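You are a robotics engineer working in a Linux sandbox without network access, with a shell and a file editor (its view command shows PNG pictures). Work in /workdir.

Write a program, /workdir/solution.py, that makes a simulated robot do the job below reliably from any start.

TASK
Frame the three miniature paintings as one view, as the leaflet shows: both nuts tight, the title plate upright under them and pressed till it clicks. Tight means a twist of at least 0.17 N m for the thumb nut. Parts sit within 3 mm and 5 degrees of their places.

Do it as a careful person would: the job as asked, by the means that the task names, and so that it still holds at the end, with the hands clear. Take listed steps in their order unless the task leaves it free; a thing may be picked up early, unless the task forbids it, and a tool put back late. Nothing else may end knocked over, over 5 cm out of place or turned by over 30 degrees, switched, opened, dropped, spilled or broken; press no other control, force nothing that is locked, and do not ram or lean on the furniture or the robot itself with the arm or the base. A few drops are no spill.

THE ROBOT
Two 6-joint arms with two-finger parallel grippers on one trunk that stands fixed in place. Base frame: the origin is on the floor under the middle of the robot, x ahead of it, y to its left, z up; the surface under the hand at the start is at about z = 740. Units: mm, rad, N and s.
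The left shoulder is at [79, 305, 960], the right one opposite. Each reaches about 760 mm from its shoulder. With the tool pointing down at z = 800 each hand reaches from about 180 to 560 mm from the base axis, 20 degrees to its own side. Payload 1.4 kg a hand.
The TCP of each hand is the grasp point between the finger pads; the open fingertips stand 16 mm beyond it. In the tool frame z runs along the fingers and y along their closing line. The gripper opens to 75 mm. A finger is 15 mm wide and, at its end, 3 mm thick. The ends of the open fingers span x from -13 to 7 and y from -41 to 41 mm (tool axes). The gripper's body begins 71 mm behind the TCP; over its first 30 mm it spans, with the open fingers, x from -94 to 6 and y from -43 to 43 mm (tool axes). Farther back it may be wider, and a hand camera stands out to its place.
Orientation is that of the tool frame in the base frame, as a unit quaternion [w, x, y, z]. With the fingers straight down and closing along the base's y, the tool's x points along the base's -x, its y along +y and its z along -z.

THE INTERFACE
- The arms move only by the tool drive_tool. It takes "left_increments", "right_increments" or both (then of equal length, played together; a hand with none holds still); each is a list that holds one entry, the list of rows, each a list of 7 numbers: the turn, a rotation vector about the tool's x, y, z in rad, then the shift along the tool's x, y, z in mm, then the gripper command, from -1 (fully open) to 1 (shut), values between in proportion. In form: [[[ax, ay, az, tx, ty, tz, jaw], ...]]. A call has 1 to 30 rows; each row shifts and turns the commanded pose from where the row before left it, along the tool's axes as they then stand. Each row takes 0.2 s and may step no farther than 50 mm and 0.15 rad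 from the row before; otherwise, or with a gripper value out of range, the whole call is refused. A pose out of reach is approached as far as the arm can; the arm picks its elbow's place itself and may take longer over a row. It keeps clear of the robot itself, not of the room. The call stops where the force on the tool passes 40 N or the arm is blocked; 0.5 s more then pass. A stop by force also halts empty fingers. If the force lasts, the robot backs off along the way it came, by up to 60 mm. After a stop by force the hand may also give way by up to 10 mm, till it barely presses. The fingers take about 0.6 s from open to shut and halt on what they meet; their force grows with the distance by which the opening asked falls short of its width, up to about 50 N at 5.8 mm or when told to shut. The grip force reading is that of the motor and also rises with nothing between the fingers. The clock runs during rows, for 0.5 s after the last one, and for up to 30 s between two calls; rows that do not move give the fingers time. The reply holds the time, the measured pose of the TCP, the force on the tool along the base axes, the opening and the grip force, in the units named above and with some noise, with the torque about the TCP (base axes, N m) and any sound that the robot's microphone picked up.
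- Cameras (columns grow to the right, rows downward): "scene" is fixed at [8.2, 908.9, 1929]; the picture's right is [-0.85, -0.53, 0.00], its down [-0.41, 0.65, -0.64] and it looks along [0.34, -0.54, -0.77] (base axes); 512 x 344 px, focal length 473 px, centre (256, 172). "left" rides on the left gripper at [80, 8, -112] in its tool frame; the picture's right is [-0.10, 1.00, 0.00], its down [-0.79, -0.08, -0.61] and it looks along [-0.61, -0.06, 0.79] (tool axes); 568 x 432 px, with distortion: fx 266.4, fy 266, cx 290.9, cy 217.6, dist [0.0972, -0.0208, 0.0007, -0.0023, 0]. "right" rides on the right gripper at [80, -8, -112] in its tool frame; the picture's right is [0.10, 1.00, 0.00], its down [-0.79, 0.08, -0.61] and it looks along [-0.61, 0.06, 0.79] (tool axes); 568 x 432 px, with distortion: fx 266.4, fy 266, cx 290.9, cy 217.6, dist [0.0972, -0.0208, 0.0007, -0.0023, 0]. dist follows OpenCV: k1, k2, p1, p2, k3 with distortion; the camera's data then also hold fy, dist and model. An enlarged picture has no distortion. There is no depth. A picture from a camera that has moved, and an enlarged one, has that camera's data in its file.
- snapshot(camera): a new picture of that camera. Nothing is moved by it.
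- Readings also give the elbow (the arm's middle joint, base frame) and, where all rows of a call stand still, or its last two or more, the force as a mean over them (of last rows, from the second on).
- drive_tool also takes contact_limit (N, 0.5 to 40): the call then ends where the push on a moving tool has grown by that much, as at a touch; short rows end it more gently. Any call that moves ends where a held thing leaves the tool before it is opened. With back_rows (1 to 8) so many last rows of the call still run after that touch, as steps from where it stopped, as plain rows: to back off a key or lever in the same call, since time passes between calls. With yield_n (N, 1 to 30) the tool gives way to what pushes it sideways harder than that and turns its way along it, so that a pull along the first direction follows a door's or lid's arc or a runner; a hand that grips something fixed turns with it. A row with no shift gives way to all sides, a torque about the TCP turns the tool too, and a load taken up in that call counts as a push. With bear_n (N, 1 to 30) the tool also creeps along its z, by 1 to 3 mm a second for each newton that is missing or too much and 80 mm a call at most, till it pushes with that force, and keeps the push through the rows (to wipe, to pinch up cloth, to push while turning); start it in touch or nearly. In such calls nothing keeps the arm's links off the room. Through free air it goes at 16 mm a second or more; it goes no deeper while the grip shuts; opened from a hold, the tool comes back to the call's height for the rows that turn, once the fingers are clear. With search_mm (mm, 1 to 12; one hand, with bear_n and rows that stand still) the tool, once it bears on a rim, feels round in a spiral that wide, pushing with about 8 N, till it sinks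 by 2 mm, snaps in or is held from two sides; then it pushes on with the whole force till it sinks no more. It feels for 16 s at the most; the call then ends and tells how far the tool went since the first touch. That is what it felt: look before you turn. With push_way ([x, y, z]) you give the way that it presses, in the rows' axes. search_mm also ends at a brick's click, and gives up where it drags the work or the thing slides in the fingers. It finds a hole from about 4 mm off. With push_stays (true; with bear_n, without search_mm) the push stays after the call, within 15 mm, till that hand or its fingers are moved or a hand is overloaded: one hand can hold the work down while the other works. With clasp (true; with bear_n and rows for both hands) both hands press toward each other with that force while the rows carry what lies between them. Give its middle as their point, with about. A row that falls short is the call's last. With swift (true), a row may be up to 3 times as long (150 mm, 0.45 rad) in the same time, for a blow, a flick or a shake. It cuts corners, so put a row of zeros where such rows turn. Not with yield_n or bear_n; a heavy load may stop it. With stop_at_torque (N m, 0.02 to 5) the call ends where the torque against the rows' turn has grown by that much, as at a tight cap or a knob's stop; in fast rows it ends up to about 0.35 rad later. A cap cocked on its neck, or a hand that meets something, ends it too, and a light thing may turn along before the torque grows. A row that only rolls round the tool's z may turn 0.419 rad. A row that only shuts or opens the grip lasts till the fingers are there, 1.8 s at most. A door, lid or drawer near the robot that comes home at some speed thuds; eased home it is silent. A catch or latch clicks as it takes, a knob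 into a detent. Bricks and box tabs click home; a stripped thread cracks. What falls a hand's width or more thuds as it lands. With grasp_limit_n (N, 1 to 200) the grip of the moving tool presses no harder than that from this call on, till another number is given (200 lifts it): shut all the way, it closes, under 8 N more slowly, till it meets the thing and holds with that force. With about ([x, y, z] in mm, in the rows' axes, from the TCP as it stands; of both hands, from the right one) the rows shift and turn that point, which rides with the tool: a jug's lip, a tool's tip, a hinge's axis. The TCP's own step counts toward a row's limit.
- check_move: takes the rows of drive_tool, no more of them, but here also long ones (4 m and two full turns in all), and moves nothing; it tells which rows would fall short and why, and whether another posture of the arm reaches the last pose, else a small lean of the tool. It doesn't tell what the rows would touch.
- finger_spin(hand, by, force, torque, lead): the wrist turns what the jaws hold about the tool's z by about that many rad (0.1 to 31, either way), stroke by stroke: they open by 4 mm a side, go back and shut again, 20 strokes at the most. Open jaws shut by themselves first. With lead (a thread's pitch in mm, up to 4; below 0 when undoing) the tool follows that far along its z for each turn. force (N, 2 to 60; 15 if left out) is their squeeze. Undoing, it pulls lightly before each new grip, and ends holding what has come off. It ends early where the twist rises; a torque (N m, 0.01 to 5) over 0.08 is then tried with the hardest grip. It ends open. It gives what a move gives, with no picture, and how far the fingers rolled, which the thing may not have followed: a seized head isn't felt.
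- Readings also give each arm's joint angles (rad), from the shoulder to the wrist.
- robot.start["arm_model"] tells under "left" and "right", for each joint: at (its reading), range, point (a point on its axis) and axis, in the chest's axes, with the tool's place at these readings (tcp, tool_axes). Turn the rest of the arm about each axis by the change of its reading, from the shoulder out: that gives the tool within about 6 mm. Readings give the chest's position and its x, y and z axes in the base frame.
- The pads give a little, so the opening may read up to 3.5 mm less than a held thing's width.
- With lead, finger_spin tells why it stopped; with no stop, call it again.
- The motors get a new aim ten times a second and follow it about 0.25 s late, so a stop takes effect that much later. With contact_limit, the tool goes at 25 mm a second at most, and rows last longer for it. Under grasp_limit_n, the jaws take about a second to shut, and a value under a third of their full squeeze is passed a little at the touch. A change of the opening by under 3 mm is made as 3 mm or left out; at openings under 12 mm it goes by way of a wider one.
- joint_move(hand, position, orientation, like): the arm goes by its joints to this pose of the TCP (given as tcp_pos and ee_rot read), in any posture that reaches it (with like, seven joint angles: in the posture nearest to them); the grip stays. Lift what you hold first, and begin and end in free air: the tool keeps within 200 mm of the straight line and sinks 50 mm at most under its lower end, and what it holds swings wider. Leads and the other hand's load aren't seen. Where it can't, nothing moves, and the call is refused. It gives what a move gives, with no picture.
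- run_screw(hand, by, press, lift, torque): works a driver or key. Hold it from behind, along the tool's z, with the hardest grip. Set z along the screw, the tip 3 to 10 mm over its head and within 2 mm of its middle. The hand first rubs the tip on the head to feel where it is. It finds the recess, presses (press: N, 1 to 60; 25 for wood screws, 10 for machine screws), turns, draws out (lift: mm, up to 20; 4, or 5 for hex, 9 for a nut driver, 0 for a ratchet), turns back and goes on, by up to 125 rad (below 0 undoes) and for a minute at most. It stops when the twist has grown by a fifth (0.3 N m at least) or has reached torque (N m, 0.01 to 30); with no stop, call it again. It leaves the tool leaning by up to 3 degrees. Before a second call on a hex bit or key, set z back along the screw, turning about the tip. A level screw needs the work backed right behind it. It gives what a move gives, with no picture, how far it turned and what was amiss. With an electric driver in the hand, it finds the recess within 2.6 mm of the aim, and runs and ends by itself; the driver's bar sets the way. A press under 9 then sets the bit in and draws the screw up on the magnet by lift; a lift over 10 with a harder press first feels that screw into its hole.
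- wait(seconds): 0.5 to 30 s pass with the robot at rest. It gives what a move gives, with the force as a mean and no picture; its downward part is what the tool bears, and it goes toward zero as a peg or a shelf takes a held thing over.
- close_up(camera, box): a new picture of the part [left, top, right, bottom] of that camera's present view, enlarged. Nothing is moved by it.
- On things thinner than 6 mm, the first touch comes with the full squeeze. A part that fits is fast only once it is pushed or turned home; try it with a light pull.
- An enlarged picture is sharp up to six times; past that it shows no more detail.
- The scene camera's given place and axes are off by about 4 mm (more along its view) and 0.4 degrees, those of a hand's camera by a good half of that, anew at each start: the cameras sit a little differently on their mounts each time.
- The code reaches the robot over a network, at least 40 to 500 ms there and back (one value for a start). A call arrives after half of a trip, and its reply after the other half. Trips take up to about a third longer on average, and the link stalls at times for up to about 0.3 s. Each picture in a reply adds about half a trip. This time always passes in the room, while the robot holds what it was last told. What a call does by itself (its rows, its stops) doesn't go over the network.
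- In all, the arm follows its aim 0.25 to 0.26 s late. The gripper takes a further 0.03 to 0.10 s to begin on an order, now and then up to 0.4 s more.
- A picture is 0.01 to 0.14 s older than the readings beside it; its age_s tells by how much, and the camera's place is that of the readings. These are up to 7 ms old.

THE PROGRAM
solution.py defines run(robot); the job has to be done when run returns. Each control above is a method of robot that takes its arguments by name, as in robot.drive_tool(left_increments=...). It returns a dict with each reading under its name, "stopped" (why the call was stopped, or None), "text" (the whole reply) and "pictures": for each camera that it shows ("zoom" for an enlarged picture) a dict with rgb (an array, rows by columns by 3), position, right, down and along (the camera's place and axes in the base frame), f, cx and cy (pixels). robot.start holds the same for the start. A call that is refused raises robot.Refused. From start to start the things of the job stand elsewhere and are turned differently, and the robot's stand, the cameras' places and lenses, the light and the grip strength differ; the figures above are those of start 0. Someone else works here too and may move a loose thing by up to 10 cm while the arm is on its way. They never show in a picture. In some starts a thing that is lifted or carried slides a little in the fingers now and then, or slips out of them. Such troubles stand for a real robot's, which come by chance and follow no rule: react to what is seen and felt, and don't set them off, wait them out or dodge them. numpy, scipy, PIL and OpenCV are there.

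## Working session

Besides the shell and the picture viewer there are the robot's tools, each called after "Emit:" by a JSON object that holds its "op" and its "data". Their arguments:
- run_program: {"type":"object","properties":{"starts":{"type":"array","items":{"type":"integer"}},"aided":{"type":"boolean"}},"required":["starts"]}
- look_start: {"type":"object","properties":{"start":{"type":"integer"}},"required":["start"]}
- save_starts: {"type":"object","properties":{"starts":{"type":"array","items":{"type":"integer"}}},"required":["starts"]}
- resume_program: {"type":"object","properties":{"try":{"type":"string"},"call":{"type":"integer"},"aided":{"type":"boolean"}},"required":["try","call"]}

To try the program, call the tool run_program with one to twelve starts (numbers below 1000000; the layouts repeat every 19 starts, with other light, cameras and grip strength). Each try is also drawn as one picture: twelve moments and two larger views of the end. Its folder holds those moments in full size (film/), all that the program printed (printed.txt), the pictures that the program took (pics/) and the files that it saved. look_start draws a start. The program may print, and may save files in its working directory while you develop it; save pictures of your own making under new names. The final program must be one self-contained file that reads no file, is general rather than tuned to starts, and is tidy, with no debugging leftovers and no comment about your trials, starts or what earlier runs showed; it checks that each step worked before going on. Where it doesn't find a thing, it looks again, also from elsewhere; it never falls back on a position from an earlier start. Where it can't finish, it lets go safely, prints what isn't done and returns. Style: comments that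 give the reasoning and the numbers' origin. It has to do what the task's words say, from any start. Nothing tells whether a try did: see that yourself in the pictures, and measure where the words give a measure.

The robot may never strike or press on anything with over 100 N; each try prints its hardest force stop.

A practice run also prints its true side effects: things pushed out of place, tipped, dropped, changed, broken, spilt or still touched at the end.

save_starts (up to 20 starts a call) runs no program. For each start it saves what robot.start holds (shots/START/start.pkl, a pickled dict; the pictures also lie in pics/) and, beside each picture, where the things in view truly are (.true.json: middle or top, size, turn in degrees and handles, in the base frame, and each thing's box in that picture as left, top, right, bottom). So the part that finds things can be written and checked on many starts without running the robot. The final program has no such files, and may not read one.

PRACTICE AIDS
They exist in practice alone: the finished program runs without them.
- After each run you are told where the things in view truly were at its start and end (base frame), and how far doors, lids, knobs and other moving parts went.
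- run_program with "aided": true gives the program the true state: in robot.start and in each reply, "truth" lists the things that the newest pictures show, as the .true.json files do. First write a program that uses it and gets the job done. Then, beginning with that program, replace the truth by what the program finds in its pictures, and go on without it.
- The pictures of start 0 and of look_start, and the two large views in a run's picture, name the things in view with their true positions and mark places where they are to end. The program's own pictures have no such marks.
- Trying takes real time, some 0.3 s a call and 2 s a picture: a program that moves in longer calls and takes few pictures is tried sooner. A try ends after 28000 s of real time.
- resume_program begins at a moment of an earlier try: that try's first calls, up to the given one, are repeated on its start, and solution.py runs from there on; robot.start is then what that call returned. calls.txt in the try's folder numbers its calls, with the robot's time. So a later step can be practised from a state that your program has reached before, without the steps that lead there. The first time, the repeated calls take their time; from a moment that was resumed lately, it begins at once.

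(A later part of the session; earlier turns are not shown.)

Emit:
{"op": "run_program", "data": {"starts": [1024,1025,1026,1027,1028,1029,1030,1031,1032,1033,1034,1035]}}

```text
start 1024: the program ran to its end; ended at 1104 s after 605 calls; force stops 0; side effects: none; picture: runs/048_start1024/film.png
truly, at the start (base frame, mm): miniature painting middle [530.0, 231.0, 748.0], turned 144.0 degrees; miniature painting middle [704.0, -375.0, 748.0], turned -145.0 degrees; miniature painting middle [728.0, 360.0, 748.0], turned 178.0 degrees; marked long frame rail middle [545.0, -342.0, 750.0], turned -101.0 degrees; long frame rail middle [535.0, 457.0, 750.0], turned -92.0 degrees; short frame rail middle [384.0, 240.0, 750.0], turned 27.0 degrees; short frame rail middle [312.0, -275.0, 750.0], turned -82.0 degrees; thumb nut middle [467.0, 328.0, 747.0], turned 87.0 degrees; thumb nut middle [419.0, 402.0, 747.0], turned -41.0 degrees; title plate middle [455.0, -307.0, 755.0], turned -97.0 degrees; backing board middle [480.0, 0.0, 767.0], turned -90.0 degrees; plate rest middle [455.0, -307.0, 748.0], turned -97.0 degrees
truly, at the end (base frame, mm): miniature painting middle [480.0, 76.0, 763.0], turned -90.0 degrees; miniature painting middle [480.0, 0.0, 763.0], turned -90.0 degrees; miniature painting middle [480.0, -76.0, 763.0], turned -90.0 degrees; marked long frame rail middle [426.0, 1.0, 765.0], turned -90.0 degrees; long frame rail middle [534.0, 0.0, 765.0], turned 90.0 degrees; short frame rail middle [480.0, 140.0, 765.0], turned 0.0 degrees; short frame rail middle [479.0, -140.0, 765.0], turned 0.0 degrees; thumb nut middle [479.0, -140.0, 782.0], turned 105.0 degrees; title plate middle [426.0, 1.0, 774.0], turned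 -90.0 degrees; plate rest middle [452.0, -307.0, 748.0], turned -97.0 degrees
Done.

start 1025: the program ran to its end; ended at 996 s after 548 calls; force stops 0; side effects: none; picture: runs/048_start1025/film.png
truly, at the start (base frame, mm): miniature painting middle [464.0, 267.0, 748.0], turned 30.0 degrees; miniature painting middle [306.0, -228.0, 748.0], turned 70.0 degrees; miniature painting middle [661.0, 182.0, 748.0], turned 100.0 degrees; marked long frame rail middle [573.0, -570.0, 750.0], turned -3.0 degrees; long frame rail middle [572.0, 292.0, 750.0], turned -78.0 degrees; short frame rail middle [320.0, 106.0, 750.0], turned -63.0 degrees; short frame rail middle [248.0, -396.0, 750.0], turned -83.0 degrees; thumb nut middle [539.0, 97.0, 747.0], turned 159.0 degrees; thumb nut middle [749.0, 261.0, 747.0], turned 83.0 degrees; title plate middle [529.0, -401.0, 755.0], turned -72.0 degrees; plate rest middle [529.0, -401.0, 748.0], turned -72.0 degrees; backing board middle [480.0, -100.0, 767.0], turned -90.0 degrees
truly, at the end (base frame, mm): miniature painting middle [480.0, -24.0, 763.0], turned -90.0 degrees; miniature painting middle [480.0, -100.0, 763.0], turned -90.0 degrees; miniature painting middle [479.0, -176.0, 763.0], turned -90.0 degrees; marked long frame rail middle [426.0, -99.0, 765.0], turned 90.0 degrees; long frame rail middle [534.0, -100.0, 765.0], turned -90.0 degrees; short frame rail middle [480.0, 41.0, 765.0], turned 0.0 degrees; short frame rail middle [479.0, -240.0, 765.0], turned 0.0 degrees; thumb nut middle [479.0, -240.0, 782.0], turned -165.0 degrees; thumb nut middle [481.0, 40.0, 782.0], turned 125.0 degrees; title plate middle [426.0, -99.0, 774.0], turned -90.0 degrees; plate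 rest middle [526.0, -402.0, 748.0], turned -72.0 degrees
Done.

start 1026: the program ran to its end; ended at 1434 s after 747 calls; force stops 1, the hardest at 40 N; side effects: none; picture: runs/048_start1026/film.png
truly, at the start (base frame, mm): miniature painting middle [445.0, 426.0, 748.0], turned -34.0 degrees; miniature painting middle [363.0, -283.0, 748.0], turned 96.0 degrees; miniature painting middle [550.0, 333.0, 748.0], turned 69.0 degrees; marked long frame rail middle [751.0, -395.0, 750.0], turned 118.0 degrees; long frame rail middle [709.0, 356.0, 750.0], turned 92.0 degrees; short frame rail middle [418.0, 218.0, 750.0], turned -27.0 degrees; short frame rail middle [534.0, -269.0, 750.0], turned -13.0 degrees; thumb nut middle [583.0, 247.0, 747.0], turned 166.0 degrees; thumb nut middle [449.0, 526.0, 747.0], turned -96.0 degrees; title plate middle [570.0, -381.0, 755.0], turned -92.0 degrees; backing board middle [580.0, 0.0, 767.0], turned -90.0 degrees
truly, at the end (base frame, mm): miniature painting middle [580.0, 76.0, 763.0], turned -90.0 degrees; miniature painting middle [580.0, -1.0, 763.0], turned -90.0 degrees; miniature painting middle [580.0, -77.0, 763.0], turned -90.0 degrees; marked long frame rail middle [526.0, -1.0, 765.0], turned -90.0 degrees; long frame rail middle [634.0, -1.0, 765.0], turned 90.0 degrees; short frame rail middle [580.0, 140.0, 765.0], turned 0.0 degrees; short frame rail middle [579.0, -141.0, 765.0], turned 0.0 degrees; thumb nut middle [580.0, -141.0, 782.0], turned 115.0 degrees; thumb nut middle [580.0, 139.0, 782.0], turned -74.0 degrees; title plate middle [526.0, -1.0, 774.0], turned -89.0 degrees; plate rest middle [544.0, -381.0, 748.0], turned -92.0 degrees
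Setback: the fingers missed the blue painting.
Setback: the fingers missed the blue painting.
Setback: the plate lay too deep in the fingers.
Setback: the fingers missed the plate.
Done.

start 1027: the program ran to its end; ended at 1130 s after 590 calls; force stops 0; side effects: none; picture: runs/048_start1027/film.png
truly, at the start (base frame, mm): miniature painting middle [496.0, 177.0, 748.0], turned 128.0 degrees; miniature painting middle [329.0, -387.0, 748.0], turned -122.0 degrees; miniature painting middle [286.0, 35.0, 748.0], turned 93.0 degrees; marked long frame rail middle [636.0, -600.0, 750.0], turned 165.0 degrees; long frame rail middle [581.0, 272.0, 750.0], turned 92.0 degrees; short frame rail middle [784.0, 187.0, 750.0], turned 116.0 degrees; short frame rail middle [702.0, -459.0, 750.0], turned -129.0 degrees; thumb nut middle [462.0, 382.0, 747.0], turned -116.0 degrees; thumb nut middle [563.0, 66.0, 747.0], turned -12.0 degrees; title plate middle [511.0, -467.0, 755.0], turned -85.0 degrees; backing board middle [480.0, -150.0, 767.0], turned -90.0 degrees
truly, at the end (base frame, mm): miniature painting middle [480.0, -75.0, 763.0], turned -90.0 degrees; miniature painting middle [480.0, -151.0, 763.0], turned -90.0 degrees; miniature painting middle [479.0, -227.0, 763.0], turned -90.0 degrees; marked long frame rail middle [425.0, -150.0, 765.0], turned -90.0 degrees; long frame rail middle [534.0, -151.0, 765.0], turned 90.0 degrees; short frame rail middle [480.0, -10.0, 765.0], turned 180.0 degrees; short frame rail middle [479.0, -291.0, 765.0], turned 180.0 degrees; thumb nut middle [480.0, -11.0, 782.0], turned -86.0 degrees; thumb nut middle [479.0, -291.0, 782.0], turned 6.0 degrees; title plate middle [425.0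, -150.0, 774.0], turned -90.0 degrees; plate rest middle [507.0, -467.0, 748.0], turned -86.0 degrees
Done.

start 1028: the program ran to its end; ended at 1337 s after 636 calls; force stops 0; side effects: none; picture: runs/048_start1028/film.png
truly, at the start (base frame, mm): miniature painting middle [481.0, 230.0, 748.0], turned 11.0 degrees; miniature painting middle [700.0, -247.0, 748.0], turned 114.0 degrees; miniature painting middle [320.0, 52.0, 748.0], turned -130.0 degrees; marked long frame rail middle [762.0, -480.0, 750.0], turned -93.0 degrees; long frame rail middle [734.0, 266.0, 750.0], turned -42.0 degrees; short frame rail middle [560.0, 195.0, 750.0], turned -100.0 degrees; short frame rail middle [446.0, -357.0, 750.0], turned 2.0 degrees; thumb nut middle [583.0, 369.0, 747.0], turned -173.0 degrees; thumb nut middle [576.0, 322.0, 747.0], turned 32.0 degrees; title plate middle [355.0, -464.0, 755.0], turned -67.0 degrees; plate rest middle [355.0, -464.0, 748.0], turned -67.0 degrees
truly, at the end (base frame, mm): miniature painting middle [531.0, -25.0, 763.0], turned -90.0 degrees; miniature painting middle [530.0, -101.0, 763.0], turned -90.0 degrees; miniature painting middle [530.0, -177.0, 763.0], turned -90.0 degrees; marked long frame rail middle [477.0, -101.0, 765.0], turned 90.0 degrees; long frame rail middle [585.0, -101.0, 765.0], turned -90.0 degrees; short frame rail middle [531.0, 40.0, 765.0], turned 0.0 degrees; short frame rail middle [530.0, -241.0, 765.0], turned 0.0 degrees; thumb nut middle [531.0, 39.0, 782.0], turned 179.0 degrees; thumb nut middle [531.0, -241.0, 782.0], turned -129.0 degrees; title plate middle [477.0, -101.0, 774.0], turned -91.0 degrees; plate rest middle [354.0, -462.0, 748.0],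 turned -67.0 degrees
Done.

start 1029: the program ran to its end; ended at 1590 s after 685 calls; force stops 0; side effects: none; picture: runs/048_start1029/film.png
truly, at the start (base frame, mm): miniature painting middle [316.0, 83.0, 748.0], turned -46.0 degrees; miniature painting middle [261.0, -303.0, 748.0], turned 16.0 degrees; miniature painting middle [349.0, -44.0, 748.0], turned -142.0 degrees; marked long frame rail middle [705.0, -630.0, 750.0], turned -94.0 degrees; long frame rail middle [599.0, 240.0, 750.0], turned 81.0 degrees; short frame rail middle [760.0, 166.0, 750.0], turned -95.0 degrees; short frame rail middle [471.0, -496.0, 750.0], turned 155.0 degrees; thumb nut middle [480.0, 75.0, 747.0], turned 138.0 degrees; thumb nut middle [497.0, 147.0, 747.0], turned 106.0 degrees; title plate middle [348.0, -496.0, 755.0], turned -57.0 degrees; plate rest middle [348.0, -496.0, 748.0], turned -57.0 degrees; backing board middle [480.0, -200.0, 767.0], turned -90.0 degrees
truly, at the end (base frame, mm): miniature painting middle [480.0, -124.0, 763.0], turned -90.0 degrees; miniature painting middle [480.0, -200.0, 763.0], turned -90.0 degrees; miniature painting middle [479.0, -276.0, 763.0], turned -90.0 degrees; marked long frame rail middle [426.0, -200.0, 765.0], turned 90.0 degrees; long frame rail middle [534.0, -200.0, 765.0], turned 90.0 degrees; short frame rail middle [481.0, -60.0, 765.0], turned 0.0 degrees; short frame rail middle [479.0, -340.0, 765.0], turned 180.0 degrees; thumb nut middle [479.0, -340.0, 782.0], turned 160.0 degrees; thumb nut middle [480.0, -60.0, 782.0], turned 129.0 degrees; title plate middle [426.0, -200.0, 774.0], turned -90.0 degrees; plate rest middle [346.0, -494.0, 748.0], turned -58.0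 degrees
Done.

start 1030: the program ran to its end; ended at 1356 s after 616 calls; force stops 0; side effects: none; picture: runs/048_start1030/film.png
truly, at the start (base frame, mm): miniature painting middle [557.0, 217.0, 748.0], turned -175.0 degrees; miniature painting middle [400.0, -404.0, 748.0], turned -108.0 degrees; miniature painting middle [486.0, 53.0, 748.0], turned -2.0 degrees; marked long frame rail middle [756.0, -561.0, 750.0], turned -106.0 degrees; long frame rail middle [461.0, 297.0, 750.0], turned -174.0 degrees; short frame rail middle [310.0, 208.0, 750.0], turned 33.0 degrees; short frame rail middle [275.0, -400.0, 750.0], turned 52.0 degrees; thumb nut middle [584.0, 86.0, 747.0], turned 3.0 degrees; thumb nut middle [472.0, -5.0, 747.0], turned -85.0 degrees; backing board middle [530.0, -200.0, 767.0], turned -90.0 degrees
truly, at the end (base frame, mm): miniature painting middle [530.0, -124.0, 763.0], turned -90.0 degrees; miniature painting middle [530.0, -200.0, 763.0], turned -90.0 degrees; miniature painting middle [529.0, -277.0, 763.0], turned -90.0 degrees; marked long frame rail middle [476.0, -201.0, 765.0], turned 90.0 degrees; long frame rail middle [584.0, -201.0, 765.0], turned -90.0 degrees; short frame rail middle [530.0, -60.0, 765.0], turned 180.0 degrees; short frame rail middle [529.0, -341.0, 765.0], turned 0.0 degrees; thumb nut middle [531.0, -60.0, 782.0], turned 25.0 degrees; thumb nut middle [529.0, -340.0, 782.0], turned -87.0 degrees; title plate middle [476.0, -201.0, 774.0], turned -90.0 degrees; plate rest middle [508.0, -592.0, 748.0], turned -64.0 degrees
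Setback: the left rail slipped out.
Done.

start 1031: the program ran to its end; ended at 797 s after 421 calls; force stops 0; side effects: none; picture: runs/048_start1031/film.png
truly, at the start (base frame, mm): miniature painting middle [426.0, 232.0, 748.0], turned 179.0 degrees; miniature painting middle [400.0, -374.0, 748.0], turned -107.0 degrees; miniature painting middle [359.0, 361.0, 748.0], turned -173.0 degrees; marked long frame rail middle [765.0, -482.0, 750.0], turned -32.0 degrees; long frame rail middle [721.0, 393.0, 750.0], turned 176.0 degrees; short frame rail middle [521.0, 164.0, 750.0], turned -175.0 degrees; short frame rail middle [439.0, -289.0, 750.0], turned -10.0 degrees; thumb nut middle [750.0, 340.0, 747.0], turned 74.0 degrees; thumb nut middle [540.0, 329.0, 747.0], turned -103.0 degrees; title plate middle [507.0, -393.0, 755.0], turned -97.0 degrees; plate rest middle [507.0, -393.0, 748.0], turned -97.0 degrees; backing board middle [530.0, -100.0, 767.0], turned -90.0 degrees
truly, at the end (base frame, mm): miniature painting middle [530.0, -101.0, 763.0], turned -90.0 degrees; miniature painting middle [530.0, -177.0, 763.0], turned -90.0 degrees; marked long frame rail middle [476.0, -100.0, 765.0], turned 90.0 degrees; long frame rail middle [584.0, -100.0, 765.0], turned 90.0 degrees; short frame rail middle [530.0, 40.0, 765.0], turned -180.0 degrees; short frame rail middle [530.0, -240.0, 765.0], turned 0.0 degrees; thumb nut middle [746.0, 323.0, 752.0], turned -162.0 degrees; thumb nut middle [540.0, 329.0, 747.0], turned -103.0 degrees; title plate middle [507.0, -393.0, 755.0], turned -97.0 degrees; plate rest middle [507.0, -393.0, 748.0], turned -97.0 degrees
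Setback: the left nut cannot be gripped where it lies.
Setback: the left nut cannot be gripped where it lies.
Setback: the left nut cannot be gripped where it lies.
Setback: the left nut cannot be gripped where it lies.
Setback: the left nut cannot be gripped where it lies.
Setback: the left nut cannot be gripped where it lies.
Setback: the left nut cannot be gripped where it lies.
Setback: the left nut cannot be gripped where it lies.
Setback: the left nut cannot be gripped where it lies.
Setback: the left nut cannot be gripped where it lies.
Not done: left nut, right nut, plate (the left nut cannot be gripped where it lies).

start 1032: the program ran to its end; ended at 969 s after 525 calls; force stops 0; side effects: none; picture: runs/048_start1032/film.png
truly, at the start (base frame, mm): miniature painting middle [297.0, 70.0, 748.0], turned 145.0 degrees; miniature painting middle [250.0, -362.0, 748.0], turned 68.0 degrees; miniature painting middle [612.0, 150.0, 748.0], turned 4.0 degrees; marked long frame rail middle [528.0, -493.0, 750.0], turned 87.0 degrees; long frame rail middle [694.0, 397.0, 750.0], turned -99.0 degrees; short frame rail middle [577.0, 326.0, 750.0], turned -80.0 degrees; short frame rail middle [617.0, -408.0, 750.0], turned -108.0 degrees; thumb nut middle [299.0, 359.0, 747.0], turned -127.0 degrees; thumb nut middle [339.0, 239.0, 747.0], turned -166.0 degrees; title plate middle [469.0, -352.0, 755.0], turned -94.0 degrees; plate rest middle [469.0, -352.0, 748.0], turned -94.0 degrees; backing board middle [480.0, -50.0, 767.0], turned -90.0 degrees
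truly, at the end (base frame, mm): miniature painting middle [480.0, 26.0, 763.0], turned -90.0 degrees; miniature painting middle [480.0, -50.0, 763.0], turned -90.0 degrees; miniature painting middle [480.0, -126.0, 763.0], turned -90.0 degrees; marked long frame rail middle [426.0, -50.0, 765.0], turned -90.0 degrees; long frame rail middle [534.0, -50.0, 765.0], turned 90.0 degrees; short frame rail middle [480.0, 90.0, 765.0], turned 0.0 degrees; short frame rail middle [479.0, -190.0, 765.0], turned 0.0 degrees; thumb nut middle [480.0, 90.0, 782.0], turned -133.0 degrees; thumb nut middle [479.0, -190.0, 782.0], turned -137.0 degrees; title plate middle [426.0, -50.0, 774.0], turned -90.0 degrees; plate rest middle [466.0, -352.0, 748.0], turned -95.0 degrees
Done.

start 1033: the program ran to its end; ended at 1082 s after 563 calls; force stops 0; side effects: none; picture: runs/048_start1033/film.png
truly, at the start (base frame, mm): miniature painting middle [341.0, -60.0, 748.0], turned -127.0 degrees; miniature painting middle [337.0, -261.0, 748.0], turned -37.0 degrees; miniature painting middle [383.0, 50.0, 748.0], turned -148.0 degrees; marked long frame rail middle [598.0, -677.0, 750.0], turned -62.0 degrees; long frame rail middle [679.0, 174.0, 750.0], turned 64.0 degrees; short frame rail middle [322.0, 144.0, 750.0], turned -5.0 degrees; short frame rail middle [531.0, -462.0, 750.0], turned 5.0 degrees; thumb nut middle [627.0, -79.0, 747.0], turned 29.0 degrees; thumb nut middle [515.0, 102.0, 747.0], turned -77.0 degrees; title plate middle [312.0, -541.0, 755.0], turned -74.0 degrees; backing board middle [480.0, -200.0, 767.0], turned -90.0 degrees
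truly, at the end (base frame, mm): miniature painting middle [480.0, -125.0, 763.0], turned -90.0 degrees; miniature painting middle [480.0, -201.0, 763.0], turned -90.0 degrees; miniature painting middle [479.0, -277.0, 763.0], turned -90.0 degrees; marked long frame rail middle [426.0, -201.0, 765.0], turned 90.0 degrees; long frame rail middle [534.0, -201.0, 765.0], turned 90.0 degrees; short frame rail middle [479.0, -341.0, 765.0], turned 0.0 degrees; thumb nut middle [479.0, -340.0, 782.0], turned 80.0 degrees; thumb nut middle [480.0, -60.0, 782.0], turned -27.0 degrees; title plate middle [426.0, -201.0, 774.0], turned -90.0 degrees; plate rest middle [309.0, -538.0, 748.0], turned -75.0 degrees
Done.

start 1034: the program ran to its end; ended at 1311 s after 654 calls; force stops 0; side effects: none; picture: runs/048_start1034/film.png
truly, at the start (base frame, mm): miniature painting middle [348.0, -10.0, 748.0], turned 94.0 degrees; miniature painting middle [351.0, -269.0, 748.0], turned -65.0 degrees; miniature painting middle [498.0, 444.0, 748.0], turned -86.0 degrees; marked long frame rail middle [669.0, -456.0, 750.0], turned -95.0 degrees; long frame rail middle [635.0, 344.0, 750.0], turned 99.0 degrees; short frame rail middle [766.0, 260.0, 750.0], turned -107.0 degrees; short frame rail middle [566.0, -373.0, 750.0], turned -97.0 degrees; thumb nut middle [559.0, 236.0, 747.0], turned -118.0 degrees; thumb nut middle [407.0, 358.0, 747.0], turned 2.0 degrees; title plate middle [487.0, -431.0, 755.0], turned -68.0 degrees; plate rest middle [487.0, -431.0, 748.0], turned -68.0 degrees
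truly, at the end (base frame, mm): miniature painting middle [530.0, 26.0, 763.0], turned -90.0 degrees; miniature painting middle [530.0, -50.0, 763.0], turned -90.0 degrees; miniature painting middle [529.0, -126.0, 763.0], turned -90.0 degrees; marked long frame rail middle [476.0, -50.0, 765.0], turned 90.0 degrees; long frame rail middle [584.0, -50.0, 765.0], turned -90.0 degrees; short frame rail middle [530.0, 90.0, 765.0], turned 180.0 degrees; short frame rail middle [529.0, -190.0, 765.0], turned 0.0 degrees; thumb nut middle [529.0, -190.0, 782.0], turned -67.0 degrees; thumb nut middle [531.0, 90.0, 782.0], turned 47.0 degrees; title plate middle [476.0, -50.0, 774.0], turned -90.0 degrees; plate rest middle [484.0, -430.0, 748.0], turned -68.0 degrees
Setback: the left rail slipped out.
Done.

start 1035: the program ran to its end; ended at 1411 s after 673 calls; force stops 0; side effects: none; picture: runs/048_start1035/film.png
truly, at the start (base frame, mm): miniature painting middle [400.0, 322.0, 748.0], turned -42.0 degrees; miniature painting middle [455.0, -509.0, 748.0], turned 11.0 degrees; miniature painting middle [589.0, 366.0, 748.0], turned -114.0 degrees; marked long frame rail middle [680.0, -460.0, 750.0], turned -93.0 degrees; long frame rail middle [792.0, 241.0, 750.0], turned -147.0 degrees; short frame rail middle [355.0, -114.0, 750.0], turned -104.0 degrees; short frame rail middle [564.0, -380.0, 750.0], turned 78.0 degrees; thumb nut middle [476.0, 151.0, 747.0], turned 4.0 degrees; title plate middle [467.0, -351.0, 755.0], turned -123.0 degrees; plate rest middle [467.0, -351.0, 748.0], turned -123.0 degrees
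truly, at the end (base frame, mm): miniature painting middle [531.0, -24.0, 763.0], turned -90.0 degrees; miniature painting middle [531.0, -100.0, 763.0], turned -90.0 degrees; miniature painting middle [531.0, -176.0, 763.0], turned -90.0 degrees; marked long frame rail middle [477.0, -100.0, 765.0], turned 90.0 degrees; long frame rail middle [585.0, -100.0, 765.0], turned -90.0 degrees; short frame rail middle [531.0, 40.0, 765.0], turned 0.0 degrees; short frame rail middle [531.0, -240.0, 765.0], turned 0.0 degrees; thumb nut middle [531.0, 40.0, 782.0], turned -22.0 degrees; thumb nut middle [531.0, -240.0, 782.0], turned 39.0 degrees; title plate middle [477.0, -100.0, 774.0], turned -90.0 degrees; plate rest middle [464.0, -352.0, 748.0], turned -123.0 degrees
Done.
```

```bash
cd /workdir; sed -n 130,376p src/h_plan.py; sed -n 1,75p src/g_things.py
```

```text
    """For each lean of the hand, the longest clockwise stroke that an arm can give a nut on its stud:
    the cost, the grasp, the nut's pose at the stroke's start, and the angle."""
    G, cost = grasps(nut, True)
    plain = G[:, 1, 1] > 0.9999
    step = 6 * DEG
    poses = nut.goal @ shift(z=THREAD / 2) @ turn(2, -step * np.arange(120))
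    found = []
    for grasp, lean_cost in zip(G[plain], cost[plain]):
        tools = poses @ grasp
        free = np.isfinite(ease(arm, tools, nut.grip.open, bodies)) & (arm.room(tools) > 10)
        run, longest, end = 0, 0, 0
        for k in range(len(free)):
            run = (run + 1) * free[k]
            longest, end = max((longest, end), (run, k))
        if longest > 8:
            span = (longest - 1) * step
            found.append((4 / span + lean_cost, grasp, poses[end - longest + 1], span))
    return sorted(found, key=lambda v: v[0])


def endings(arm, thing, held, bodies):
    """For each way of holding a thing: the cost of putting it in, and the pose in which it is put.
    A hand that closes along the line of its reach gets out farther by tipping the thing."""
    grip = thing.grip
    share = np.linspace(-1, 1, 9) if grip.roll else np.zeros(1)
    roll, foot = share * grip.roll * DEG, shift(z=2 + 10 * (grip is PLATE_GRIP))
    rolled = shift(z=abs(np.sin(roll)) * grip.width / 2) @ foot @ turn(0, roll) @ inv(foot)
    goals = (thing.goal @ thing.alike[:, None] @ rolled).reshape(-1, 4, 4)
    # Strain counts twice here: the camera may yet find the place 5 mm farther out.
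    cost = np.array([ease(arm, goal @ held, grip.open, bodies) + strain(arm, goal @ held) for goal in goals])
    cost += np.tile(abs(share) + 5 * share ** 2, len(thing.alike))[:, None]
    return cost.min(0), goals[cost.argmin(0)]


def final_grasps(arm, thing, bodies):
    """The ways for an arm to put a thing in: arrays of costs, grasps and the thing's poses."""
    if thing.shape is NUT:  # it has to be given its first turn before it is let go
        spins = turn(2, np.arange(thing.grip.spins) * 2 * np.pi / thing.grip.spins)
        found = [(np.full(len(spins), cost), spins @ grasp, start @ shift(z=THREAD / 2) @ inv(spins))
                 for cost, grasp, start, _ in strokes(arm, thing, bodies)]
        return [np.concatenate(v) for v in zip(*found)] or [np.zeros(0), np.zeros((0, 4, 4)), np.zeros((0, 4, 4))]
    G, cost = grasps(thing, True)
    putting, goals = endings(arm, thing, squared(thing, G), bodies)
    return cost + putting, G, goals


# An arm takes a thing by a grasp, at the cost `taking`, and sets it down at a pose.
Move = namedtuple('Move', 'cost taking arm grasp to final', defaults=(np.inf, np.inf, None, None, None, False))


def plan(arms, thing, bodies, holder=None, wedged=False):
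    """The next move for a thing: straight into the frame, or to a spot on the table from which
    an arm can take it there more easily. It has no arm if the thing cannot be gripped.
    A thing that an arm holds already is given such a spot."""
    best, first, last = Move(), [], []
    fallen = wedged or thing.grip is END_GRIP or tilt(thing.pose) > 0.4

    def taking(arm, G):
        tools = thing.pose @ G
        return ease(arm, tools, thing.grip.open, bodies + [(thing.shape, thing.pose)]) + thing.grudge(arm, tools)

    for arm in arms:
        putting, G, goals = final_grasps(arm, thing, bodies)
        can = np.isfinite(putting)
        if can.any():
            putting, G, goals = putting[can] + thing.grudge(arm, goals[can] @ G[can]), G[can], goals[can]
            unlike = min(thing.grip.spins, len(G) // 16 + 1)  # many grasps differ only in the way round
            last += [(putting[k], arm, G[k]) for k in np.argsort(putting)[::unlike][:16]]
            total = putting + taking(arm, G)
            k = total.argmin()
            if not holder and total[k] < best.cost:
                best = Move(total[k], total[k] - putting[k], arm, G[k], goals[k], True)
        if not holder and thing.grip is not PLATE_GRIP:  # the plate goes straight from its rest to its place
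            G, cost = fallen_grasps(thing, wedged) if fallen else grasps(thing, False)
            cost += taking(arm, G)
            cheapest = np.argsort(cost)[np.s_[:600] if fallen else np.s_[:120:4]]
            first += [(cost[k], arm, G[k]) for k in cheapest if np.isfinite(cost[k])]
    first = [(0, holder, holder.load[1])] if holder else first
    for wanted in np.unique(np.array([-1, 1]) * thing.grip.lays[0] * DEG):
        downs = [(cost, arm, G, *laying(thing, squared(thing, G), wanted)) for cost, arm, G in first]
        ups = [(cost, arm, tipped(thing, G, wanted) @ G) for cost, arm, G in last]
        ups = [up for up in ups if hand_clearance(shift(z=3) @ up[2], thing.grip.open, ()) > 0]
        best = stage(thing, [(cost + more, arm, G, lay) for cost, arm, G, more, lay in downs], ups, bodies, best)
    return best


def stage(thing, first, last, bodies, best):
    """The move to the spot that suits one of the first grasps and one of the last, if that beats `best`.
    Both are lists of costs, arms and grasps; each of the first comes with the pose in which it sets the thing down."""
    first = sorted(first, key=lambda v: v[0])[:40]
    downs = [(cost, arm, lay @ squared(thing, G)) for cost, arm, G, lay in first]
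    last = sorted(last, key=lambda v: v[0])[:24] or [(cost + 10, arm, G) for cost, arm, G in downs]
    detour = 2.5
    if not first or best.cost < first[0][0] + last[0][0] + detour + 0.5:
        return best
    x, y, angle = grid(np.arange(-480, 481, 30), np.arange(-290, 60, 25), np.arange(0, 2 * np.pi, np.pi / 9))
    spots = shift(x, y) @ turn(2, angle)
    gap = clearance(apply(spots, skin(thing.shape)), 0, bodies, table=False)
    spots, cost = spots[gap > 14], detour + np.exp((14 - gap[gap > 14]) / 10)
    cost += length(spots[:, :3, 3] - thing.pose[:3, 3]) / 2000
    legs = downs, last
    costs = [np.array([c + strain(arm, spots @ G) + thing.grudge(arm, spots @ G) for c, arm, G in options]) for options in legs]
    cost += costs[0].min(0) + costs[1].min(0)
    order = np.argsort(cost)
    order = order[cost[order] < best.cost][:3000]
    for some in np.split(order, range(300, len(order), 300)) if len(order) else ():
        for options, table in zip(legs, costs):
            tools = spots[some] @ np.array([G for _, _, G in options])[table[:, some].argmin(0)]
            cost[some[hand_clearance(shift(z=3) @ tools, thing.grip.open + 6, bodies, table=False) < 0.3]] = np.inf
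        k = some[cost[some].argmin()]
        if np.isfinite(cost[k]):
            *taking, lay = first[costs[0][:, k].argmin()]
            return Move(cost[k], *taking, spots[k] @ lay)
    return best


def hooks(thing, side, bearing):
    """Tool poses, in a thing's frame, with the shut fingertips just over its edge at this side
    (an angle) and the hand leaning toward `bearing`; and what each costs."""
    top = thing.shape.high[2]
    across = abs(np.sin(side)) > 0.5 or thing.shape is NUT
    half, spots = (thing.shape.high[1], thing.grip.spots) if across else (thing.shape.high[0], (0,))
    x, over, aside, lean, roll = grid(spots, (11, 8, 5), np.array([0, -20, 20]) * DEG, np.arange(20, 71, 5) * DEG,
                                      np.array([0, -40, 40, -60, 60, -75, 75, -90, 90, -105, 105]) * DEG)
    R = turn(2, bearing - side + aside) @ turn(1, -lean) @ turn(2, roll) @ DOWN
    edges = np.array([[(row[k], sign * row[4], row[0]) for k in (1, 2) for sign in (-1, 1)] for row in FINGER[:2]])
    points = apply(R, np.linspace(*edges, 15).reshape(-1, 3))
    points -= np.take_along_axis(points, points[..., 2:].argmin(1)[:, None], 1)  # from the lowest corner on
    resting = np.where(points[..., 0] + over[:, None] < 0, top - points[..., 2], 3).max(1)
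    R = shift(*-apply(R, edges[0].mean(0)).T) @ R
    corners = apply(R, edges[0])
    corner = np.take_along_axis(corners, corners[..., 2:].argmin(1)[:, None], 1)[:, 0]
    tools = turn(2, side) @ shift(half + over - corner[:, 0], x - corner[:, 1] / 2, resting - corner[:, 2]) @ R
    depth = top - resting
    cost = 6 / np.maximum(depth, 0.1) + (x / 60) ** 2 + (11 - over) / 6 + abs(aside)
    return tools[depth > 1], cost[depth > 1]


def plan_drag(arms, thing, bodies):
    """For a thing too far off to grip: how to hook it and where to draw it. The fingers' backs
    are no grippier than the table, so pressing on its top would not do."""
    best = Move()
    G, grasp_cost = grasps(thing, False)
    G, grasp_cost = G[grasp_cost < 1.5], grasp_cost[grasp_cost < 1.5]
    at_first = clearance(apply(thing.pose[None], skin(thing.shape)), 0, bodies, False)[0]
    for arm in arms:
        foot = apply(inv(thing.pose), arm.base[:3, 3])
        bearing = np.arctan2(-foot[1], -foot[0])
        sides = bearing + np.array([0, -0.6, 0.6]) if thing.shape is NUT else np.arange(4) * np.pi / 2
        for side in sides[np.cos(sides - bearing) > 0.3]:
            tools, cost = hooks(thing, side, bearing)
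            cost += ease(arm, thing.pose @ tools, 0, bodies + [(thing.shape, shift(z=-8) @ thing.pose)])
            if not np.isfinite(cost).any():
                continue
            # The plate's rest goes along, and may not end over 5 cm out of place.
            off, far = grid(np.arange(-30, 31, 15) * DEG, np.arange(30, 45 if thing.grip is PLATE_GRIP else 170, 12))
            way = heading(thing.pose) + side + off
            ends = shift(-far * np.cos(way), -far * np.sin(way)) @ thing.pose
            gap = np.minimum.accumulate(clearance(apply(ends, skin(thing.shape)), 0, bodies, False).reshape(5, -1), 1).ravel()
            then = np.array([min((grasp_cost + strain(a, end @ G)).min() for a in arms) for end in ends])
            then = np.minimum(then, length(ends[:, :2, 3] - arm.base[:2, 3]) / 40)
            then += far / 100 + 2 * abs(off) + 2 * np.exp(-gap / 8)
            then[gap < min(at_first - 1, 5)] = np.inf
            for total, i, k in sorted((cost[i] + then[k], i, k) for i in np.argsort(cost)[:12] for k in np.argsort(then)[:12]):
                if total >= best.cost:
                    break
                sweep = shift(*(np.linspace(0.1, 1, 10)[:, None] * (ends[k] - thing.pose)[:3, 3]).T) @ thing.pose @ tools[i]
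                if np.isfinite(strain(arm, sweep)).all() and hand_clearance(sweep, 0, bodies).min() > 0:
                    best = Move(total, total, arm, tools[i], ends[k])
    return best


def detours(arm, tools):
    """Paths of joint readings along some tool poses. They rise, and draw in toward the arm's foot where
    they are farthest out; low ones come first, as a load may slip out. Last come ways round by chance."""
    tools = tools[[0] * 6 + list(range(len(tools))) + [-1] * 6]
    share = np.minimum(np.minimum(np.arange(len(tools)), np.arange(len(tools))[::-1]) / 6, 1)[:, None]
    inward = (arm.base[:3, 3] - tools[:, :3, 3]) * [1, 1, 0]
    out = length(inward)[:, None]

    def bent(lift, pull):
        away = lift * UP + np.maximum(pull + out - out.max(), 0) * unit(inward)
        return arm.joints(arm.within_reach(shift(*(share * away).T) @ tools))

    for lift, pull in sorted(itertools.product((0, 20, 45, 80, 130), (0, 40, 90, 150, 220)), key=lambda v: 2.5 * v[0] + v[1]):
        yield bent(lift, pull)
    random = np.random.default_rng(len(arm.sightings))
    for _ in range(300):
        path = bent(*random.uniform(0, (130, 150)))
        stops = np.linspace(path[6], path[-7], 4)
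        stops[1:3] = np.clip(stops[1:3] + random.normal(0, 0.3, (2, 6)), JOINT_LOW + 0.1, JOINT_HIGH - 0.1)
        yield np.vstack([path[:6], np.linspace(stops[:-1], stops[1:], 14, axis=1).reshape(-1, 6), path[-6:]])


def leeway(gaps, rise, wanted):
    """How much more than wanted a path keeps clear. At both ends it may be as near as it has to be, plus this rise."""
    return (gaps - np.minimum(np.minimum(gaps[0] + rise, gaps[-1] + rise[-1] - rise) - 2, wanted)).min()


def route(arm, goal, bodies, shunned=()):
    """Joint readings that lead to a tool pose clear of everything, with a level load kept level; or None.
    The load keeps 30 mm from the shunned bodies, too."""
    q = np.array([arm.q, arm.joints(goal)])
    frames = arm.tool_at(np.linspace(*q, int(abs(q[1] - q[0]).max() / 0.06) + 3))
    points, keep = hand_points(max(arm.opening, arm.jaw))
    grasp = np.eye(4)
    if arm.load:
        thing, grasp = arm.load
        extra = apply(inv(grasp), skin(thing.shape))
        points, keep = np.vstack([points, extra]), np.r_[keep, np.full(len(extra), 2.0)]
        frames = frames @ inv(grasp)
        if tilt(frames[[0, -1]]).max() < 0.6:
            frames[1:-1, :3, :3] = turn(2, heading(frames[1:-1]))[:, :3, :3]
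    frames[:, 2, 3] = np.linspace(frames[0, 2, 3], frames[-1, 2, 3], len(frames))
    best, best_path = -6, None
    for number, path in enumerate(detours(arm, frames @ grasp)):
        if best >= 0 or (number > 25 and best > -3):
            break
        path[[0, -1]] = q
        places = apply(arm.tool_at(path), points)
        way = np.r_[0, np.cumsum(length(np.diff(places, axis=0)).max(1))]
        spare = leeway(clearance(places, keep, bodies), way / 8, 12)
        if shunned:
            spare = min(spare, leeway(clearance(places[:, -len(extra):], 0, shunned, table=False), way / 3, 30))
        if spare > best and abs(np.diff(path, axis=0)).max() < 0.6:
            best, best_path = spare, path
    say('route', number, '%.1f' % best)  #dev
    return best_path


def vantage(arm, points, bodies, rolls=(0, -45, 45, -90, 90), unlike=()):
    """The tool pose from which the arm's camera sees these points best, and at a good angle to
    some other views; or None."""
    middle = points.mean(0)
    out = middle - arm.base[:3, 3]
    lean, roll, row, far = grid(np.arange(-20, 51, 10) * DEG, np.array(rolls) * DEG, (-0.45, -0.25, 0), (150, 190, 240, 300, 380))
    R = turn(2, np.arctan2(out[1], out[0])) @ turn(1, -lean) @ turn(2, roll) @ DOWN
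    seen = apply(R @ arm.camera_in_tool() @ shift(0, row * far, far), (0, 0, 0))
    tools = shift(*(middle - seen).T) @ R
    cameras = tools @ arm.camera_in_tool()
    ray = cameras[:, None, :3, 3] - points
    shown = arm.lens.shows(arm.lens.pixels(apply(inv(cameras), points)))
    worth = (shown * np.sqrt(np.maximum(ray[..., 2], 0)) / length(ray)).mean(1) * shown.mean(1) ** 2
    for view in unlike:
        worth *= np.minimum(length(np.cross(unit(ray.mean(1)), unit(view.pose[:3, 3] - middle))), 0.8) ** 2
    worth *= (arm.room(tools) > 10) & (hand_clearance(tools, 75, bodies) > 20)
    return tools[worth.argmax()] if worth.max() > 0 else None
# ---------------------------------------------------------------------------------------------
# The parts, and how they are told apart and located in pictures.

HERE, HALF_TURN = np.eye(4), turn(2, np.pi)
ON_TABLE = [8, 8, 1.0, 0.006, 0.006, 0.15]  # how far off a thing seen in the map may be, along its six axes


# How a part is handled:
#   width, open   its width between the pads, and the opening to come down with
#   floor, bite   how high over its origin the fingertips end, and how far down its sides they must reach
#   spins         the number of ways round in which it can be taken
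#   spots         places along its x, the best first, counted away from the camera; final_spots: for putting it in
#   cant          how far (degrees) the hand may tip across it to take it
#   roll          how far it may be tipped that way while it is put in, by the play of its guides
#   entry         how far over its seat it meets what guides it; guides: the x of the points that do
#   lays          the turns about its x (degrees) in which it can lie on the table; it is laid down in the first
#   play          how far it may lie from its place once it is on its guides
#   across        the turn about z from its y to the closing line
Grip = namedtuple('Grip', 'width open floor bite spins spots final_spots cant roll entry guides lays play across',
                  defaults=((0,), 2.2, 0.0))
PAINTING_GRIP = Grip(50, 62, 4, 5, 2, (0, -12, 12, -22, 22), (0, -12, 12), 12, 12, BLOCK_TOP - SEAT, (-25, 25), play=3.0)
# A long rail is put on with one of its holes in the camera's view, which ends 85 mm from the pads.
LONG_GRIP = Grip(22, 34, 4, 7, 2, (0, -30, 30, -60, 60, -90, 90, -115, 115), (-70, -85, -105), 24, 12,
                 DOWEL_TOP - SEAT, (-STUD_X, STUD_X), (0, 90, 180))
SHORT_GRIP = Grip(22, 34, 4, 7, 2, (0, -18, 18, -34, 34, -52, 52), (0, -18, 18, -34), 24, 0,
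                  STUD_TOP - SEAT, (-30, 30), (0, 90, 180))
NUT_GRIP = Grip(24, 40, 3.5, 4, 24, (0,), (0,), 0, 0, STUD_TOP - SEAT - RAIL_HEIGHT - THREAD, (0,), (0, 44, 90, 180))
# The plate is held so high that the fingertips are still over the rail when its pins are nearly in.
PLATE_GRIP = Grip(15, 27, 15.3, 1, 2, (0, -12, 12), (0, -8, 8), 0, 8, 6, (-17, 17))
# Off its rest it lies on its pins and one edge, and only its ends are free.
END_GRIP = Grip(48, 60, 15.3, 1, 2, (0,), (0,), 0, 0, 6, (-17, 17), (48, 0, 90, 180), across=np.pi / 2)
PLATE_GRIPS = PLATE_GRIP, END_GRIP
SMALL = NUT_GRIP, *PLATE_GRIPS


class Thing:
    """colours and size: how it shows in the map. goal: its place in the frame, if it has one.
    alike: the turns about z that change nothing about it."""

    def __init__(self, name, shape, colours, size, grip=None, goal=None, alike=(0.0,)):
        self.name, self.shape, self.colours, self.size, self.grip, self.goal = name, shape, colours, size, grip, goal
        self.alike, self.motif = turn(2, np.array(alike)), MOTIFS.get(name.split()[0])
        self.pose, self.placed = None, False
        self.last_seen = np.zeros(3)  # where to look for it first once it is lost
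        self.just_found = False  # nothing has happened since it was last searched for
        self.turned = None  # how far a nut has been screwed on
        self.strained = 0  # how many times it has stood a twist near to the one that is wanted
        self.misses = 0  # how many times in a row the fingers have shut without it
        self.failures = []  # the arms and tool poses with which it could not be taken or put in

    @property
    def slim(self):
        """A slim thing is turned over about its length, any other about the line between the pads."""
        return self.size[0] > 2 * self.size[1]

    def grudge(self, arm, tools):
        """A cost on tool poses like those that have failed."""
        return sum(4 * np.exp(-(length(untwist(inv(T) @ tools) / ([50] * 3 + [0.4] * 3))) ** 2)
                   for failed, T in self.failures if failed is arm)


def all_things():
    """In the order in which they are looked for: small brass ones last, as others show brass, too."""
    both_ways, seat, top = (0, np.pi), shift(z=SEAT), shift(z=SEAT + RAIL_HEIGHT)
    sides = ('left', -STUD_X), ('right', STUD_X)
    things = [Thing(name, shape, ('rail', 'brass'), (302, 26), LONG_GRIP, seat @ shift(0, y), both_ways)
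              for name, shape, y in (('plain rail', PLAIN_RAIL, DOWEL_Y), ('marked rail', MARKED_RAIL, -DOWEL_Y))]
    things += [Thing('plate', PLATE_ON_REST, ('wood', 'brass', 'card'), (70, 42), PLATE_GRIP, top @ shift(0, -DOWEL_Y, -16))]
    things += [Thing(colours[0] + ' painting', PAINTINGS[colours[0]], colours, (70, 50), PAINTING_GRIP, seat @ shift(x))
               for colours, x in ((('yellow', 'brass', 'wood', 'card'), -BLOCK_X), (('blue',), 0), (('green',), BLOCK_X))]
    things += [Thing(side + ' rail', SHORT_RAIL, ('rail',), (130, 24), SHORT_GRIP, seat @ shift(x) @ turn(2, np.pi / 2),
                     both_ways) for side, x in sides]
    things += [Thing(side + ' nut', NUT, ('brass',), (22, 22), NUT_GRIP, top @ shift(x)) for side, x in sides]
    return {thing.name: thing for thing in things}
```

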